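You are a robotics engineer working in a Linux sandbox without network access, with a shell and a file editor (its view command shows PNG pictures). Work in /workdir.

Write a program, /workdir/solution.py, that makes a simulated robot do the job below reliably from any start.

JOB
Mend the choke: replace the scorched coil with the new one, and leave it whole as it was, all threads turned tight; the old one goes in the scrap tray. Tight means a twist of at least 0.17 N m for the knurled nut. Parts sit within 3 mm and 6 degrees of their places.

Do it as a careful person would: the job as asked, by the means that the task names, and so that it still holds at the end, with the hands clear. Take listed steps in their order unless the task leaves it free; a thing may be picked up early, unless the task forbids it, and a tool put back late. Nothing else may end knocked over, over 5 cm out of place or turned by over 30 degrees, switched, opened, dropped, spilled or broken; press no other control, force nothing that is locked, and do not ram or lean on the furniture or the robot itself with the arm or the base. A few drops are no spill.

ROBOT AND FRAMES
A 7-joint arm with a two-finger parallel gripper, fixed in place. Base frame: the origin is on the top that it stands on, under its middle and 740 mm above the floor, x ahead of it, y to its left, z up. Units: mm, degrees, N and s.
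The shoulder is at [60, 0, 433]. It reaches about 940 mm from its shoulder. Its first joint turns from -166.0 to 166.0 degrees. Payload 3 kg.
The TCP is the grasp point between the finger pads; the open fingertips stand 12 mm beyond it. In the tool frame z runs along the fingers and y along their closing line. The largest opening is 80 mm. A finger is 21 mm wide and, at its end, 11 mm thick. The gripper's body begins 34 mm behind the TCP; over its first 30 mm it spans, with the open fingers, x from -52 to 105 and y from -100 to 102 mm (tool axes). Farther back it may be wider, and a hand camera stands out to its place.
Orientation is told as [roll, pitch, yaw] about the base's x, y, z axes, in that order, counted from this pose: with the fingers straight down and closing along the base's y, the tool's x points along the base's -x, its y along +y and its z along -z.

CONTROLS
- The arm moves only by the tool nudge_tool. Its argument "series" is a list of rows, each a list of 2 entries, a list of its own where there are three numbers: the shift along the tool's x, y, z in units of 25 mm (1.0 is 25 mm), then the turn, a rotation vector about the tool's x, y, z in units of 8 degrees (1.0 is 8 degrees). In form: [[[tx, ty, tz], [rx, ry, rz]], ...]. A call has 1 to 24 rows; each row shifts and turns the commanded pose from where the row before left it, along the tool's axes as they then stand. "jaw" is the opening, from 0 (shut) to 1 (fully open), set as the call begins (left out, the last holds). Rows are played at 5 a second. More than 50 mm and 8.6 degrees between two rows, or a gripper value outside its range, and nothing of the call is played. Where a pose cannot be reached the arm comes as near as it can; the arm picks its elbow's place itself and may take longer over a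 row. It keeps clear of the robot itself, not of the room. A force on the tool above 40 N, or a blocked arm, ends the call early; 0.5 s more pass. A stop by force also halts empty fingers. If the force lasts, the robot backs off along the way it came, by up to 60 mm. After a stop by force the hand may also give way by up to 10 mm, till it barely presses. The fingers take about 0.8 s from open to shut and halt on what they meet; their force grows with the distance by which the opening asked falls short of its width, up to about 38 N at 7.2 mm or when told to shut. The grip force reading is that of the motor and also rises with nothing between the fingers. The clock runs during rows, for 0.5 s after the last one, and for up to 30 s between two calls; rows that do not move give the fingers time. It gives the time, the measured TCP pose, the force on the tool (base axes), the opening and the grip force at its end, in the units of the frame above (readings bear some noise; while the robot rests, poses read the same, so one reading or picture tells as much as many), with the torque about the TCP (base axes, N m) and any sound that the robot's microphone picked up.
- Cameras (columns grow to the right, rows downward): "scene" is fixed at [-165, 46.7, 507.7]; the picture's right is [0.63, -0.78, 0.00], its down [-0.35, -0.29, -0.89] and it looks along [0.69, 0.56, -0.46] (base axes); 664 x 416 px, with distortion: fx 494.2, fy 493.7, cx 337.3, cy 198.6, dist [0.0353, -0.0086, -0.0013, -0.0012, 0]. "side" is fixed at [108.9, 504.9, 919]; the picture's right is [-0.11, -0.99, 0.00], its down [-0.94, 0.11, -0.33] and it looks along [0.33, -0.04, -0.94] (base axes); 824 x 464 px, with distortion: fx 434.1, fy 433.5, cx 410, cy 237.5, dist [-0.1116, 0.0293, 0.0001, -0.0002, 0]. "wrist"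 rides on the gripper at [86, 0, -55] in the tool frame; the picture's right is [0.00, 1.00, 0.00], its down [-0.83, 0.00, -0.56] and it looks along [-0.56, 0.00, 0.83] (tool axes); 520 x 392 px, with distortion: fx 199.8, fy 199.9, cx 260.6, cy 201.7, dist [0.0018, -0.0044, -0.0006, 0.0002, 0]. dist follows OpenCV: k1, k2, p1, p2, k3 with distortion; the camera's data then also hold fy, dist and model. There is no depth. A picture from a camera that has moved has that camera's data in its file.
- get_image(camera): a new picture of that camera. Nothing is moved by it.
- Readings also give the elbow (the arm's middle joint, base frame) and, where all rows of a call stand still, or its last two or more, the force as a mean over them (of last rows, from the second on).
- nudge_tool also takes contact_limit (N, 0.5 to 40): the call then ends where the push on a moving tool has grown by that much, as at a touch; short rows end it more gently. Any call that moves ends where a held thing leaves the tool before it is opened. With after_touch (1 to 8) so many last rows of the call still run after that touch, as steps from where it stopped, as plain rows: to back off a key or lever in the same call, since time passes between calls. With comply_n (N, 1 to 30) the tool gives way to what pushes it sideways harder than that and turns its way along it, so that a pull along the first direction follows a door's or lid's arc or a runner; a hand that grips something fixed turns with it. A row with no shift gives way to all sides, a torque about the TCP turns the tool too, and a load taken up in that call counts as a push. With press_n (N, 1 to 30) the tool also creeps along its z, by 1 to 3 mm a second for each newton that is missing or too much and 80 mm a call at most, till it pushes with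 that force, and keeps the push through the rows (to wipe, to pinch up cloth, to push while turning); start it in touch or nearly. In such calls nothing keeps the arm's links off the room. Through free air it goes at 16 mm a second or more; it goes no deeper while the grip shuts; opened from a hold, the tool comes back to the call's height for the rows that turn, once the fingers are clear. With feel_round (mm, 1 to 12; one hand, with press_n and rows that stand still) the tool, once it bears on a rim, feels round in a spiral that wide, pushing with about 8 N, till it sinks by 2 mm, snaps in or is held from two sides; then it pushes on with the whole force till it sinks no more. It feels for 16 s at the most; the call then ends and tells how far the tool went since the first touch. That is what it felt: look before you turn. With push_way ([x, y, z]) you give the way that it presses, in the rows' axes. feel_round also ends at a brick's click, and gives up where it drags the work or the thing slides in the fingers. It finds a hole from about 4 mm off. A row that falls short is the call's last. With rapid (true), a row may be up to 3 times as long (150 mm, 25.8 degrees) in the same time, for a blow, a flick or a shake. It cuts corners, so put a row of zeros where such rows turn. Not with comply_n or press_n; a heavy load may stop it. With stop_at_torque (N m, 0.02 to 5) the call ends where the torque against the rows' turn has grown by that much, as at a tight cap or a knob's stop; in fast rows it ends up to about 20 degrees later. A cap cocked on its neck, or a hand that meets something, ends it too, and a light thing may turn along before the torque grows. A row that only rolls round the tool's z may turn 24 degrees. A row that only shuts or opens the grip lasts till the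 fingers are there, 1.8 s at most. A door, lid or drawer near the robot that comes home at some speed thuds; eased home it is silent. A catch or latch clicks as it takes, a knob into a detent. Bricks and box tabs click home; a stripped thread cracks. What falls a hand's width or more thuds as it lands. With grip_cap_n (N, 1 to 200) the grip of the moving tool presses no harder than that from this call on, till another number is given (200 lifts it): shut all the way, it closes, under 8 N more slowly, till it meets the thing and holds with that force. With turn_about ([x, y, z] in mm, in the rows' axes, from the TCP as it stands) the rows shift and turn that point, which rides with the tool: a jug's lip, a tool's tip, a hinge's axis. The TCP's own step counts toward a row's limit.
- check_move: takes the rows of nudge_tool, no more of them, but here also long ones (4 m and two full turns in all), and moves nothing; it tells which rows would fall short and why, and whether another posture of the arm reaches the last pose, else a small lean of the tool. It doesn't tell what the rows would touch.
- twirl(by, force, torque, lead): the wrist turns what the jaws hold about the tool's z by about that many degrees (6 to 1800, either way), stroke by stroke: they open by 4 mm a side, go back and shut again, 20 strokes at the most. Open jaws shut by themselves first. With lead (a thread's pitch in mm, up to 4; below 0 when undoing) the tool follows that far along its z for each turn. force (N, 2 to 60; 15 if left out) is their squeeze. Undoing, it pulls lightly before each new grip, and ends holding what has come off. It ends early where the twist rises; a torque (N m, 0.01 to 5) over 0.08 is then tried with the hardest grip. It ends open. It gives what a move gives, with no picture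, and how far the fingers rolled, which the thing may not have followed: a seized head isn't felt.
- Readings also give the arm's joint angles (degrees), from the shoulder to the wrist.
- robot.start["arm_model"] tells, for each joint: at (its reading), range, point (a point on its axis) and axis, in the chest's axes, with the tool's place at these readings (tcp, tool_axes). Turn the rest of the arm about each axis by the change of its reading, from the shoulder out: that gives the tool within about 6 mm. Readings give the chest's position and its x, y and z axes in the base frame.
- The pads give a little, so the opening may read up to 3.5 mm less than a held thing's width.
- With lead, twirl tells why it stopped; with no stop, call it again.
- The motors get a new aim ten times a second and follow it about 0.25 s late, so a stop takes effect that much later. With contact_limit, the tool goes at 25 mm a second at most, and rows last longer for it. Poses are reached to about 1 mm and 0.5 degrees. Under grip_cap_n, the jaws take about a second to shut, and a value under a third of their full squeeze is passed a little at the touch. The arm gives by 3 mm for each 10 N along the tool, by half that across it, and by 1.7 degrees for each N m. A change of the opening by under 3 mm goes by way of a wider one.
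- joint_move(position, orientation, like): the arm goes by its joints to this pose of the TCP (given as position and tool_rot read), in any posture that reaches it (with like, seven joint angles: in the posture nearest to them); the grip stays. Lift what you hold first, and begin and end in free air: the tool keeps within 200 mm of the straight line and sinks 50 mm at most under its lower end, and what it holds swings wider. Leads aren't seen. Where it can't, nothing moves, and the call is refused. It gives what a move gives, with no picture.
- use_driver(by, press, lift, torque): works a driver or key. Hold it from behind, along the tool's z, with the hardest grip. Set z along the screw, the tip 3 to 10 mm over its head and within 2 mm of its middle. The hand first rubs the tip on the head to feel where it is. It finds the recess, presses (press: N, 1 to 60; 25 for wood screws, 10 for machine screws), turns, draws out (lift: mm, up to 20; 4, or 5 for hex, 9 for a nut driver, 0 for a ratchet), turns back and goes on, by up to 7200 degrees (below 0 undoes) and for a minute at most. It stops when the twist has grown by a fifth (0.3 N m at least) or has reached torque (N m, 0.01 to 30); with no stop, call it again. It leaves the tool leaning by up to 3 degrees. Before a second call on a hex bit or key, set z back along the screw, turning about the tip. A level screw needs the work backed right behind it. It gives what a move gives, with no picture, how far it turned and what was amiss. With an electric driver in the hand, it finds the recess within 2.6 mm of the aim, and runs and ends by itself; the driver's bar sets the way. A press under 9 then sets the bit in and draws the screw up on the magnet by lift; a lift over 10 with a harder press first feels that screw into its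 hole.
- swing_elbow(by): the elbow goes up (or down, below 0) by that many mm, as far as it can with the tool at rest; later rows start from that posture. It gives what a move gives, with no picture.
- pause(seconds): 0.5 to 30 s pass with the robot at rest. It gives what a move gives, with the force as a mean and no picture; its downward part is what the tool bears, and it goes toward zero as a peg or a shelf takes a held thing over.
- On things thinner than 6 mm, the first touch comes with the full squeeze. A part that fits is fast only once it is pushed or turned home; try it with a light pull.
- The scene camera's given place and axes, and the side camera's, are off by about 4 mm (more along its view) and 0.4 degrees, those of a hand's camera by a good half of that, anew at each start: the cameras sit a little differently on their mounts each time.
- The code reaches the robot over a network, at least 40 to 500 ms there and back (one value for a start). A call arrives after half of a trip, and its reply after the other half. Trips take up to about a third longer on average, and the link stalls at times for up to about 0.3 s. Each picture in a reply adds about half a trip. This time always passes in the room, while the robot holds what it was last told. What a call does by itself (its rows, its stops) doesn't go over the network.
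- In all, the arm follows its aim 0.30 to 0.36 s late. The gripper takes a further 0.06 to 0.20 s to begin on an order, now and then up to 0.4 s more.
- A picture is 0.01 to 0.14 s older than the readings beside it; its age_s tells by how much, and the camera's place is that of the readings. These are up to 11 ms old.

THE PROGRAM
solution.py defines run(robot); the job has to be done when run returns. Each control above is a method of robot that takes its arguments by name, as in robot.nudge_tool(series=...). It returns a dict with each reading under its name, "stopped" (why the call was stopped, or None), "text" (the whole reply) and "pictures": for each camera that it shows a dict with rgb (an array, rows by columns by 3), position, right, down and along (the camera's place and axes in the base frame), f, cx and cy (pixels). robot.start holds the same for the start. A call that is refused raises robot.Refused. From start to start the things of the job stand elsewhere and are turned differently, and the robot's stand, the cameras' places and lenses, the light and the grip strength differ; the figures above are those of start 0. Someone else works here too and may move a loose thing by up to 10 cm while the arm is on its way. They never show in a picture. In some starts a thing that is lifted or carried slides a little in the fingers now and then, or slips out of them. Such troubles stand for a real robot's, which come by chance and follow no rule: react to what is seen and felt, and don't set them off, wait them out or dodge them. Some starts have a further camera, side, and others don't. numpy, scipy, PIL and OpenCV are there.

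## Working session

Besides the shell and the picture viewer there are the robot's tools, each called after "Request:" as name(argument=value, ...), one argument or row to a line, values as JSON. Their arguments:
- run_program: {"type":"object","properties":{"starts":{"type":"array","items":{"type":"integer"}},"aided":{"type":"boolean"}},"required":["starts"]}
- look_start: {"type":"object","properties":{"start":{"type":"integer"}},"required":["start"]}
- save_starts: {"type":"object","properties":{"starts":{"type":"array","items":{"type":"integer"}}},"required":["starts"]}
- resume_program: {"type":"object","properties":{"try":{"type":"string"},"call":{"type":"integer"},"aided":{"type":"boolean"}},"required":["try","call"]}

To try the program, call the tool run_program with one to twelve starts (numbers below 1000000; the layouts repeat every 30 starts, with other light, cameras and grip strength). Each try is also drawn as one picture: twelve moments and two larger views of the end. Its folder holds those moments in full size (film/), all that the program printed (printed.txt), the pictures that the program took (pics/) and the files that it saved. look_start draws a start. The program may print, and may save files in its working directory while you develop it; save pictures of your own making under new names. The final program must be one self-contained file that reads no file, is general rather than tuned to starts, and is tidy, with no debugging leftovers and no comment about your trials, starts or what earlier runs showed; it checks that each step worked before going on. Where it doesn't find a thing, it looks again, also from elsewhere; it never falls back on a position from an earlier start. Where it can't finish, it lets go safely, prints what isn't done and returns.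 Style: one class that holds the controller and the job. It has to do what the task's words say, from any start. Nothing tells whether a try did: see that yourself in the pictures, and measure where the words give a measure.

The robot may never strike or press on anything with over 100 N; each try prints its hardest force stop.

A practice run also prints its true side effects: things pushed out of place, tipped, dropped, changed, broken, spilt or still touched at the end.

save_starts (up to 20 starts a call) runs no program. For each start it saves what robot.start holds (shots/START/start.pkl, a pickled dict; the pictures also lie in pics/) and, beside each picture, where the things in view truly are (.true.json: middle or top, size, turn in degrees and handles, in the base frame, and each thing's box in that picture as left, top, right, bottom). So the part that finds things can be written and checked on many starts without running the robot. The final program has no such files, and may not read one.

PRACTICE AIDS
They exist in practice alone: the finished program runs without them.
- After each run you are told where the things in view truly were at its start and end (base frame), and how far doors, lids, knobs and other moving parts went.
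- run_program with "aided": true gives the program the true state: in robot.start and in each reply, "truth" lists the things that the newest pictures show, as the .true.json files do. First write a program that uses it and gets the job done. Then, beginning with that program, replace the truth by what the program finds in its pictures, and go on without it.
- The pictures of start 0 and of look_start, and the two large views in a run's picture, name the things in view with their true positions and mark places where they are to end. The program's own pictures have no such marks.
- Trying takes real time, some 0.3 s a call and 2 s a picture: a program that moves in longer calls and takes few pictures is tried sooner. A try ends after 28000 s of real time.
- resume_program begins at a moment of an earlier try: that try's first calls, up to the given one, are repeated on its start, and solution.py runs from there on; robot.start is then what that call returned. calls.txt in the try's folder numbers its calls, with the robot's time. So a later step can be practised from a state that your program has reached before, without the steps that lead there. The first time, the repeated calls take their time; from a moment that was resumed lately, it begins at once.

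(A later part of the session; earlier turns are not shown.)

Request:
run_program(
  starts=[118,119,120,121,122,123,124,125,126,127],
  aided=false,
)

```text
start 118: the program ran to its end; ended at 873 s after 362 calls; force stops 0; side effects: none; picture: runs/057_start118/film.png
truly, at the start (base frame, mm): choke core middle [557.0, 455.0, 57.0], turned -153.0 degrees; red choke coil middle [611.0, 482.0, 39.0], turned -153.0 degrees; spacer ring middle [611.0, 482.0, 62.0], turned -153.0 degrees; new coil middle [293.0, 360.0, 17.0], turned 110.0 degrees; spacer ring middle [557.0, 455.0, 62.0], turned -153.0 degrees; blue choke coil middle [504.0, 427.0, 39.0], turned -153.0 degrees; spacer ring middle [504.0, 427.0, 62.0], turned -153.0 degrees; iron yoke middle [557.0, 455.0, 74.0], turned -153.0 degrees; insulating bar middle [557.0, 455.0, 86.0], turned -153.0 degrees; clamp bar middle [557.0, 455.0, 96.0], turned -153.0 degrees; knurled nut middle [648.0, 502.0, 111.0], turned -153.0 degrees; knurled nut middle [467.0, 408.0, 111.0], turned -153.0 degrees; scorched coil middle [557.0, 455.0, 39.0], turned -153.0 degrees; scrap tray top [407.0, 272.0, 4.0], turned -118.0 degrees; scrap tray middle [407.0, 272.0, 15.0], turned -118.0 degrees; leaflet middle [736.0, 201.0, 133.0], turned -148.0 degrees
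truly, at the end (base frame, mm): choke core middle [557.0, 455.0, 57.0], turned -153.0 degrees; red choke coil middle [611.0, 482.0, 39.0], turned -153.0 degrees; spacer ring middle [611.0, 482.0, 62.0], turned -153.0 degrees; new coil middle [557.0, 455.0, 39.0], turned 142.0 degrees; spacer ring middle [558.0, 455.0, 62.0], turned -152.0 degrees; blue choke coil middle [504.0, 427.0, 39.0], turned -153.0 degrees; spacer ring middle [504.0, 427.0, 62.0], turned -153.0 degrees; iron yoke middle [557.0, 454.0, 74.0], turned -153.0 degrees; insulating bar middle [557.0, 455.0, 86.0], turned -153.0 degrees; clamp bar middle [558.0, 455.0, 96.0], turned -153.0 degrees; knurled nut middle [648.0, 501.0, 111.0], turned 21.0 degrees; knurled nut middle [466.0, 408.0, 111.0], turned 49.0 degrees; scorched coil middle [407.0, 271.0, 21.0], turned -153.0 degrees; scrap tray top [407.0, 272.0, 4.0], turned -118.0 degrees; scrap tray middle [407.0, 272.0, 15.0], turned -118.0 degrees; leaflet middle [736.0, 201.0, 133.0], turned -148.0 degrees
The choke is mended and the scorched coil is in the tray.

start 119: the program ran to its end; ended at 850 s after 400 calls; force stops 0; side effects: none; picture: runs/057_start119/film.png
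truly, at the start (base frame, mm): choke core middle [627.0, 400.0, 57.0], turned -155.0 degrees; red choke coil middle [682.0, 425.0, 39.0], turned -155.0 degrees; spacer ring middle [682.0, 425.0, 62.0], turned -155.0 degrees; new coil middle [346.0, 424.0, 17.0], turned -174.0 degrees; spacer ring middle [627.0, 400.0, 62.0], turned -155.0 degrees; blue choke coil middle [573.0, 375.0, 39.0], turned -155.0 degrees; spacer ring middle [573.0, 375.0, 62.0], turned -155.0 degrees; iron yoke middle [627.0, 400.0, 74.0], turned -155.0 degrees; insulating bar middle [627.0, 400.0, 86.0], turned -155.0 degrees; clamp bar middle [627.0, 400.0, 96.0], turned -155.0 degrees; knurled nut middle [720.0, 442.0, 111.0], turned -155.0 degrees; knurled nut middle [535.0, 357.0, 111.0], turned -155.0 degrees; scorched coil middle [627.0, 400.0, 39.0], turned -155.0 degrees; scrap tray top [488.0, 188.0, 4.0], turned -96.0 degrees; scrap tray middle [488.0, 188.0, 15.0], turned -96.0 degrees; leaflet middle [756.0, 167.0, 133.0], turned -136.0 degrees
truly, at the end (base frame, mm): choke core middle [624.0, 398.0, 57.0], turned -155.0 degrees; red choke coil middle [679.0, 423.0, 39.0], turned -155.0 degrees; spacer ring middle [679.0, 423.0, 62.0], turned -155.0 degrees; new coil middle [624.0, 398.0, 39.0], turned 147.0 degrees; spacer ring middle [624.0, 398.0, 62.0], turned -153.0 degrees; blue choke coil middle [570.0, 372.0, 39.0], turned -155.0 degrees; spacer ring middle [570.0, 372.0, 62.0], turned -155.0 degrees; iron yoke middle [624.0, 397.0, 74.0], turned -155.0 degrees; insulating bar middle [625.0, 398.0, 86.0], turned -155.0 degrees; clamp bar middle [625.0, 398.0, 96.0], turned -155.0 degrees; knurled nut middle [717.0, 441.0, 111.0], turned 35.0 degrees; knurled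 nut middle [532.0, 355.0, 111.0], turned 50.0 degrees; scorched coil middle [490.0, 186.0, 21.0], turned -170.0 degrees; leaflet middle [756.0, 167.0, 133.0], turned -136.0 degrees; scrap tray middle [488.0, 188.0, 15.0], turned -96.0 degrees
The choke is mended and the scorched coil is in the tray.

start 120: the program ran to its end; ended at 999 s after 477 calls; force stops 0; side effects: none; picture: runs/057_start120/film.png
truly, at the start (base frame, mm): choke core middle [577.0, 536.0, 57.0], turned -103.0 degrees; red choke coil middle [590.0, 595.0, 39.0], turned -103.0 degrees; spacer ring middle [590.0, 595.0, 62.0], turned -103.0 degrees; new coil middle [278.0, 371.0, 17.0], turned -122.0 degrees; spacer ring middle [577.0, 536.0, 62.0], turned -103.0 degrees; blue choke coil middle [563.0, 478.0, 39.0], turned -103.0 degrees; spacer ring middle [563.0, 478.0, 62.0], turned -103.0 degrees; iron yoke middle [577.0, 536.0, 74.0], turned -103.0 degrees; insulating bar middle [577.0, 536.0, 86.0], turned -103.0 degrees; clamp bar middle [577.0, 536.0, 96.0], turned -103.0 degrees; knurled nut middle [599.0, 636.0, 111.0], turned -103.0 degrees; knurled nut middle [554.0, 437.0, 111.0], turned -103.0 degrees; scorched coil middle [577.0, 536.0, 39.0], turned -103.0 degrees; scrap tray top [372.0, 254.0, 4.0], turned 44.0 degrees
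truly, at the end (base frame, mm): choke core middle [574.0, 534.0, 57.0], turned -103.0 degrees; red choke coil middle [587.0, 592.0, 39.0], turned -101.0 degrees; spacer ring middle [587.0, 591.0, 62.0], turned -101.0 degrees; new coil middle [574.0, 534.0, 39.0], turned -174.0 degrees; spacer ring middle [574.0, 534.0, 62.0], turned -103.0 degrees; blue choke coil middle [560.0, 475.0, 39.0], turned -103.0 degrees; spacer ring middle [560.0, 475.0, 62.0], turned -103.0 degrees; iron yoke middle [574.0, 534.0, 74.0], turned -103.0 degrees; insulating bar middle [574.0, 534.0, 86.0], turned -103.0 degrees; clamp bar middle [574.0, 533.0, 96.0], turned -103.0 degrees; knurled nut middle [597.0, 633.0, 111.0], turned 96.0 degrees; knurled nut middle [551.0, 434.0, 111.0], turned 101.0 degrees; scorched coil middle [370.0, 252.0, 21.0], turned -103.0 degrees; scrap tray top [372.0, 254.0, 4.0], turned 44.0 degrees; leaflet middle [700.0, 270.0, 133.0], turned -128.0 degrees; scrap tray middle [372.0, 254.0, 15.0], turned 44.0 degrees
The choke is mended and the scorched coil is in the tray.

start 121: the program ran to its end; ended at 843 s after 424 calls; force stops 0; side effects: none; picture: runs/057_start121/film.png
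truly, at the start (base frame, mm): choke core middle [507.0, 514.0, 57.0], turned -151.0 degrees; red choke coil middle [560.0, 543.0, 39.0], turned -151.0 degrees; spacer ring middle [560.0, 543.0, 62.0], turned -151.0 degrees; new coil middle [313.0, 358.0, 17.0], turned -62.0 degrees; spacer ring middle [507.0, 514.0, 62.0], turned -151.0 degrees; blue choke coil middle [455.0, 485.0, 39.0], turned -151.0 degrees; spacer ring middle [455.0, 485.0, 62.0], turned -151.0 degrees; iron yoke middle [507.0, 514.0, 74.0], turned -151.0 degrees; insulating bar middle [507.0, 514.0, 86.0], turned -151.0 degrees; clamp bar middle [507.0, 514.0, 96.0], turned -151.0 degrees; knurled nut middle [597.0, 563.0, 111.0], turned -151.0 degrees; knurled nut middle [418.0, 465.0, 111.0], turned -151.0 degrees; scorched coil middle [507.0, 514.0, 39.0], turned -151.0 degrees; scrap tray top [389.0, 220.0, 4.0], turned -150.0 degrees; scrap tray middle [389.0, 220.0, 15.0], turned -150.0 degrees
truly, at the end (base frame, mm): choke core middle [507.0, 514.0, 57.0], turned -151.0 degrees; red choke coil middle [560.0, 542.0, 39.0], turned -151.0 degrees; spacer ring middle [560.0, 542.0, 62.0], turned -151.0 degrees; new coil middle [507.0, 514.0, 39.0], turned -29.0 degrees; spacer ring middle [506.0, 513.0, 62.0], turned -152.0 degrees; blue choke coil middle [454.0, 485.0, 39.0], turned -151.0 degrees; spacer ring middle [454.0, 485.0, 62.0], turned -151.0 degrees; iron yoke middle [507.0, 515.0, 74.0], turned -151.0 degrees; insulating bar middle [507.0, 514.0, 86.0], turned -151.0 degrees; clamp bar middle [508.0, 515.0, 96.0], turned -151.0 degrees; knurled nut middle [597.0, 563.0, 111.0], turned 41.0 degrees; knurled nut middle [417.0, 465.0, 111.0], turned 56.0 degrees; scorched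 coil middle [388.0, 218.0, 21.0], turned -152.0 degrees; scrap tray top [389.0, 220.0, 4.0], turned -150.0 degrees; scrap tray middle [389.0, 220.0, 15.0], turned -150.0 degrees
The choke is mended and the scorched coil is in the tray.

start 122: the program ran to its end; ended at 811 s after 371 calls; force stops 0; side effects: none; picture: runs/057_start122/film.png
truly, at the start (base frame, mm): choke core middle [601.0, 444.0, 57.0], turned -100.0 degrees; red choke coil middle [611.0, 503.0, 39.0], turned -100.0 degrees; spacer ring middle [611.0, 503.0, 62.0], turned -100.0 degrees; new coil middle [356.0, 445.0, 17.0], turned 36.0 degrees; spacer ring middle [601.0, 444.0, 62.0], turned -100.0 degrees; blue choke coil middle [590.0, 385.0, 39.0], turned -100.0 degrees; spacer ring middle [590.0, 385.0, 62.0], turned -100.0 degrees; iron yoke middle [601.0, 444.0, 74.0], turned -100.0 degrees; insulating bar middle [601.0, 444.0, 86.0], turned -100.0 degrees; clamp bar middle [601.0, 444.0, 96.0], turned -100.0 degrees; knurled nut middle [619.0, 544.0, 111.0], turned -100.0 degrees; knurled nut middle [583.0, 343.0, 111.0], turned -100.0 degrees; scorched coil middle [601.0, 444.0, 39.0], turned -100.0 degrees; scrap tray top [343.0, 270.0, 4.0], turned -96.0 degrees
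truly, at the end (base frame, mm): choke core middle [600.0, 444.0, 57.0], turned -100.0 degrees; red choke coil middle [610.0, 503.0, 39.0], turned -100.0 degrees; spacer ring middle [610.0, 503.0, 62.0], turned -100.0 degrees; new coil middle [600.0, 444.0, 39.0], turned -15.0 degrees; spacer ring middle [600.0, 444.0, 62.0], turned -96.0 degrees; blue choke coil middle [589.0, 385.0, 39.0], turned -100.0 degrees; spacer ring middle [589.0, 385.0, 62.0], turned -100.0 degrees; iron yoke middle [600.0, 444.0, 74.0], turned -100.0 degrees; insulating bar middle [600.0, 444.0, 86.0], turned -100.0 degrees; clamp bar middle [600.0, 444.0, 96.0], turned -100.0 degrees; knurled nut middle [617.0, 544.0, 111.0], turned 98.0 degrees; knurled nut middle [582.0, 344.0, 111.0], turned 95.0 degrees; scorched coil middle [345.0, 270.0, 21.0], turned -100.0 degrees; scrap tray top [343.0, 270.0, 4.0], turned -96.0 degrees; leaflet middle [763.0, 235.0, 133.0], turned -147.0 degrees; scrap tray middle [343.0, 270.0, 15.0], turned -96.0 degrees
The choke is mended and the scorched coil is in the tray.

start 123: the program ran to its end; ended at 1069 s after 592 calls; force stops 0; side effects: none; picture: runs/057_start123/film.png
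truly, at the start (base frame, mm): choke core middle [616.0, 456.0, 57.0], turned -140.0 degrees; red choke coil middle [661.0, 495.0, 39.0], turned -140.0 degrees; spacer ring middle [661.0, 495.0, 62.0], turned -140.0 degrees; new coil middle [406.0, 480.0, 17.0], turned 140.0 degrees; spacer ring middle [616.0, 456.0, 62.0], turned -140.0 degrees; blue choke coil middle [570.0, 417.0, 39.0], turned -140.0 degrees; spacer ring middle [570.0, 417.0, 62.0], turned -140.0 degrees; iron yoke middle [616.0, 456.0, 74.0], turned -140.0 degrees; insulating bar middle [616.0, 456.0, 86.0], turned -140.0 degrees; clamp bar middle [616.0, 456.0, 96.0], turned -140.0 degrees; knurled nut middle [693.0, 522.0, 111.0], turned -140.0 degrees; knurled nut middle [538.0, 390.0, 111.0], turned -140.0 degrees; scorched coil middle [616.0, 456.0, 39.0], turned -140.0 degrees; scrap tray top [382.0, 326.0, 4.0], turned 82.0 degrees; parts bin middle [520.0, -95.0, 45.0], turned -135.0 degrees; cable tie packet middle [534.0, -109.0, 30.0], turned -139.0 degrees
truly, at the end (base frame, mm): choke core middle [588.0, 397.0, 57.0], turned -137.0 degrees; red choke coil middle [632.0, 437.0, 39.0], turned -137.0 degrees; spacer ring middle [632.0, 437.0, 62.0], turned -137.0 degrees; new coil middle [587.0, 398.0, 39.0], turned 102.0 degrees; spacer ring middle [588.0, 397.0, 62.0], turned -137.0 degrees; blue choke coil middle [544.0, 357.0, 39.0], turned -138.0 degrees; spacer ring middle [544.0, 357.0, 62.0], turned -144.0 degrees; iron yoke middle [588.0, 397.0, 74.0], turned -137.0 degrees; insulating bar middle [642.0, 340.0, 5.0], turned -131.0 degrees; clamp bar middle [588.0, 397.0, 93.0], turned -137.0 degrees; knurled nut middle [663.0, 466.0, 108.0], turned -119.0 degrees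; knurled nut middle [513.0, 328.0, 111.0], turned -150.0 degrees; scorched coil middle [443.0, 361.0, 21.0], turned -96.0 degrees; scrap tray top [411.0, 332.0, 4.0], turned 97.0 degrees; leaflet middle [750.0, 208.0, 133.0], turned -140.0 degrees; scrap tray middle [411.0, 332.0, 15.0], turned 97.0 degrees
Not done: tightening the nuts, and all that follows it: a nut does not get tight.

start 124: the program ran to its end; ended at 926 s after 424 calls; force stops 0; side effects: none; picture: runs/057_start124/film.png
truly, at the start (base frame, mm): choke core middle [343.0, 49.0, 57.0], turned 43.0 degrees; red choke coil middle [299.0, 8.0, 39.0], turned 43.0 degrees; spacer ring middle [299.0, 8.0, 62.0], turned 43.0 degrees; new coil middle [579.0, 32.0, 17.0], turned 33.0 degrees; spacer ring middle [343.0, 49.0, 62.0], turned 43.0 degrees; blue choke coil middle [387.0, 90.0, 39.0], turned 43.0 degrees; spacer ring middle [387.0, 90.0, 62.0], turned 43.0 degrees; iron yoke middle [343.0, 49.0, 74.0], turned 43.0 degrees; insulating bar middle [343.0, 49.0, 86.0], turned 43.0 degrees; clamp bar middle [343.0, 49.0, 96.0], turned 43.0 degrees; knurled nut middle [269.0, -20.0, 111.0], turned 43.0 degrees; knurled nut middle [418.0, 118.0, 111.0], turned 43.0 degrees; scorched coil middle [343.0, 49.0, 39.0], turned 43.0 degrees; scrap tray top [771.0, 29.0, 4.0], turned 10.0 degrees
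truly, at the end (base frame, mm): choke core middle [342.0, 49.0, 57.0], turned 43.0 degrees; red choke coil middle [298.0, 8.0, 39.0], turned 43.0 degrees; spacer ring middle [298.0, 8.0, 62.0], turned 43.0 degrees; new coil middle [343.0, 49.0, 39.0], turned 85.0 degrees; spacer ring middle [342.0, 48.0, 62.0], turned 43.0 degrees; blue choke coil middle [387.0, 90.0, 39.0], turned 42.0 degrees; spacer ring middle [387.0, 90.0, 62.0], turned 42.0 degrees; iron yoke middle [343.0, 50.0, 74.0], turned 42.0 degrees; insulating bar middle [342.0, 49.0, 86.0], turned 43.0 degrees; clamp bar middle [343.0, 49.0, 96.0], turned 43.0 degrees; knurled nut middle [267.0, -20.0, 111.0], turned -104.0 degrees; knurled nut middle [417.0, 118.0, 111.0], turned -117.0 degrees; scorched coil middle [775.0, 33.0, 21.0], turned 41.0 degrees; scrap tray top [771.0, 29.0, 4.0], turned 10.0 degrees; leaflet middle [539.0, 350.0, 133.0], turned -11.0 degrees
The choke is mended and the scorched coil is in the tray.

start 125: the program ran to its end; ended at 1059 s after 503 calls; force stops 1, the hardest at 40 N; side effects: none; picture: runs/057_start125/film.png
truly, at the start (base frame, mm): choke core middle [575.0, 450.0, 57.0], turned -139.0 degrees; red choke coil middle [621.0, 489.0, 39.0], turned -139.0 degrees; spacer ring middle [621.0, 489.0, 62.0], turned -139.0 degrees; new coil middle [372.0, 396.0, 17.0], turned -15.0 degrees; spacer ring middle [575.0, 450.0, 62.0], turned -139.0 degrees; blue choke coil middle [530.0, 411.0, 39.0], turned -139.0 degrees; spacer ring middle [530.0, 411.0, 62.0], turned -139.0 degrees; iron yoke middle [575.0, 450.0, 74.0], turned -139.0 degrees; insulating bar middle [575.0, 450.0, 86.0], turned -139.0 degrees; clamp bar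 middle [575.0, 450.0, 96.0], turned -139.0 degrees; knurled nut middle [653.0, 516.0, 111.0], turned -139.0 degrees; knurled nut middle [498.0, 384.0, 111.0], turned -139.0 degrees; scorched coil middle [575.0, 450.0, 39.0], turned -139.0 degrees; scrap tray top [404.0, 230.0, 4.0], turned -162.0 degrees; parts bin middle [520.0, -95.0, 45.0], turned -135.0 degrees; cable tie packet middle [534.0, -110.0, 30.0], turned -139.0 degrees
truly, at the end (base frame, mm): choke core middle [572.0, 446.0, 57.0], turned -139.0 degrees; red choke coil middle [618.0, 485.0, 39.0], turned -139.0 degrees; spacer ring middle [618.0, 485.0, 62.0], turned -139.0 degrees; new coil middle [573.0, 447.0, 39.0], turned -40.0 degrees; spacer ring middle [573.0, 446.0, 62.0], turned -140.0 degrees; blue choke coil middle [527.0, 407.0, 39.0], turned -139.0 degrees; spacer ring middle [527.0, 407.0, 62.0], turned -139.0 degrees; iron yoke middle [573.0, 447.0, 74.0], turned -139.0 degrees; insulating bar middle [573.0, 447.0, 86.0], turned -139.0 degrees; clamp bar middle [573.0, 447.0, 96.0], turned -139.0 degrees; knurled nut middle [650.0, 513.0, 111.0], turned 62.0 degrees; knurled nut middle [495.0, 380.0, 111.0], turned -62.0 degrees; scorched coil middle [404.0, 228.0, 21.0], turned -139.0 degrees; scrap tray top [404.0, 230.0, 4.0], turned -162.0 degrees; leaflet middle [833.0, 252.0, 133.0], turned -149.0 degrees; scrap tray middle [404.0, 230.0, 15.0], turned -162.0 degrees
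The choke is mended and the scorched coil is in the tray.

start 126: the program ran to its end; ended at 1201 s after 520 calls; force stops 0; side effects: none; picture: runs/057_start126/film.png
truly, at the start (base frame, mm): choke core middle [636.0, 442.0, 57.0], turned -132.0 degrees; red choke coil middle [676.0, 486.0, 39.0], turned -132.0 degrees; spacer ring middle [676.0, 486.0, 62.0], turned -132.0 degrees; new coil middle [325.0, 340.0, 17.0], turned -102.0 degrees; spacer ring middle [636.0, 442.0, 62.0], turned -132.0 degrees; blue choke coil middle [595.0, 398.0, 39.0], turned -132.0 degrees; spacer ring middle [595.0, 398.0, 62.0], turned -132.0 degrees; iron yoke middle [636.0, 442.0, 74.0], turned -132.0 degrees; insulating bar middle [636.0, 442.0, 86.0], turned -132.0 degrees; clamp bar middle [636.0, 442.0, 96.0], turned -132.0 degrees; knurled nut middle [705.0, 517.0, 111.0], turned -132.0 degrees; knurled nut middle [567.0, 367.0, 111.0], turned -132.0 degrees; scorched coil middle [636.0, 442.0, 39.0], turned -132.0 degrees; scrap tray top [459.0, 303.0, 4.0], turned -116.0 degrees; parts bin middle [520.0, -95.0, 45.0], turned -135.0 degrees; cable tie packet middle [534.0, -110.0, 30.0], turned -139.0 degrees
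truly, at the end (base frame, mm): choke core middle [632.0, 440.0, 57.0], turned -134.0 degrees; red choke coil middle [674.0, 482.0, 39.0], turned -135.0 degrees; spacer ring middle [674.0, 482.0, 62.0], turned -135.0 degrees; new coil middle [632.0, 439.0, 39.0], turned -155.0 degrees; spacer ring middle [632.0, 440.0, 62.0], turned -135.0 degrees; blue choke coil middle [590.0, 397.0, 39.0], turned -135.0 degrees; spacer ring middle [590.0, 397.0, 62.0], turned -135.0 degrees; iron yoke middle [633.0, 439.0, 74.0], turned -134.0 degrees; insulating bar middle [632.0, 439.0, 86.0], turned -134.0 degrees; clamp bar middle [633.0, 439.0, 96.0], turned -134.0 degrees; knurled nut middle [704.0, 512.0, 111.0], turned 59.0 degrees; knurled nut middle [561.0, 367.0, 111.0], turned 67.0 degrees; scorched coil middle [462.0, 304.0, 21.0], turned -110.0 degrees; scrap tray top [459.0, 303.0, 4.0], turned -116.0 degrees; scrap tray middle [459.0, 303.0, 15.0], turned -116.0 degrees; leaflet middle [746.0, 127.0, 133.0], turned -136.0 degrees
The choke is mended and the scorched coil is in the tray.

start 127: the program ran to its end; ended at 819 s after 392 calls; force stops 0; side effects: none; picture: runs/057_start127/film.png
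truly, at the start (base frame, mm): choke core middle [669.0, -39.0, 57.0], turned -140.0 degrees; red choke coil middle [714.0, 0.0, 39.0], turned -140.0 degrees; spacer ring middle [714.0, 0.0, 62.0], turned -140.0 degrees; new coil middle [379.0, 51.0, 17.0], turned -1.0 degrees; spacer ring middle [669.0, -39.0, 62.0], turned -140.0 degrees; blue choke coil middle [623.0, -78.0, 39.0], turned -140.0 degrees; spacer ring middle [623.0, -78.0, 62.0], turned -140.0 degrees; iron yoke middle [669.0, -39.0, 74.0], turned -140.0 degrees; insulating bar middle [669.0, -39.0, 86.0], turned -140.0 degrees; clamp bar middle [669.0, -39.0, 96.0], turned -140.0 degrees; knurled nut middle [746.0, 27.0, 111.0], turned -140.0 degrees; knurled nut middle [591.0, -105.0, 111.0], turned -140.0 degrees; scorched coil middle [669.0, -39.0, 39.0], turned -140.0 degrees; scrap tray top [204.0, -131.0, 4.0], turned -164.0 degrees; leaflet middle [583.0, -306.0, 133.0], turned 178.0 degrees; scrap tray middle [204.0, -131.0, 15.0], turned -164.0 degrees
truly, at the end (base frame, mm): choke core middle [668.0, -38.0, 57.0], turned -140.0 degrees; red choke coil middle [714.0, 1.0, 39.0], turned -140.0 degrees; spacer ring middle [714.0, 1.0, 62.0], turned -140.0 degrees; new coil middle [668.0, -39.0, 39.0], turned 50.0 degrees; spacer ring middle [668.0, -39.0, 62.0], turned -139.0 degrees; blue choke coil middle [623.0, -77.0, 39.0], turned -140.0 degrees; spacer ring middle [623.0, -77.0, 62.0], turned -140.0 degrees; iron yoke middle [668.0, -38.0, 74.0], turned -139.0 degrees; insulating bar middle [669.0, -38.0, 86.0], turned -139.0 degrees; clamp bar middle [668.0, -38.0, 96.0], turned -139.0 degrees; knurled nut middle [746.0, 28.0, 111.0], turned 53.0 degrees; knurled nut middle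 [591.0, -104.0, 111.0], turned 72.0 degrees; scorched coil middle [216.0, -147.0, 21.0], turned -4.0 degrees; scrap tray top [204.0, -131.0, 4.0], turned -164.0 degrees; leaflet middle [583.0, -306.0, 133.0], turned 178.0 degrees
The choke is mended and the scorched coil is in the tray.
```

```bash
cd /workdir && ls runs/057_start123 && cat runs/057_start123/printed.txt | head -30 && cat dev/calls.py && cat dev/pics.py && ls runs/057_start123/pics | wc -l
```

```text
calls.txt
film
film.png
pics
printed.txt
solution.py
Not done: tightening the nuts, and all that follows it: a nut does not get tight.
# calls.py RUN [a b]: calls with the tool's place at each picture
import glob,json,numpy as np,sys
R=f'/workdir/runs/{sys.argv[1]}/'
F=sorted(glob.glob(R+'pics/*_wrist.json'),key=lambda p:int(p.split('/')[-1].split('_')[0]))[1:]
a,b=(int(x) for x in sys.argv[2:4]) if len(sys.argv)>2 else (0,10**9)
k=0; out=[]; t0=0
for l in open(R+'calls.txt'):
    w=l.split(); n,t=int(w[0]),float(w[1]); s=f"{n}:{w[3][0]}{t-t0:.1f}"+(' '+' '.join(w[4:]) if len(w)>4 else ''); t0=t
    if w[3]=='get_image':
        j=json.load(open(F[k])); M=np.array([j['right'],j['down'],j['along']]).T
        ty=M[:,0]; tz=-0.56*M[:,1]+0.83*M[:,2]; tx=np.cross(ty,tz); p=np.array(j['position'])-86*tx+55*tz
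        s+=f" @{t:.0f}s pic{k+1} {p.round().astype(int).tolist()} yaw {np.degrees(np.arctan2(-ty[0],ty[1])):.0f}\n"; k+=1
    if a<=n<=b: out.append(s)
print(' '.join(out))
import glob,json,numpy as np,cv2,sys
F=sorted(glob.glob(f'/workdir/runs/{sys.argv[1]}/pics/*_wrist.png'),key=lambda p:int(p.split('/')[-1].split('_')[0]))
ims=[]
for i in map(int,sys.argv[2:]):
    im=cv2.imread(F[i]); cv2.putText(im,f"{i}",(5,20),0,0.7,(0,0,255),2); ims.append(im)
while len(ims)%3: ims.append(ims[0]*0)
cv2.imwrite('/tmp/m.png',np.vstack([np.hstack(ims[k:k+3]) for k in range(0,len(ims),3)]))
120
```

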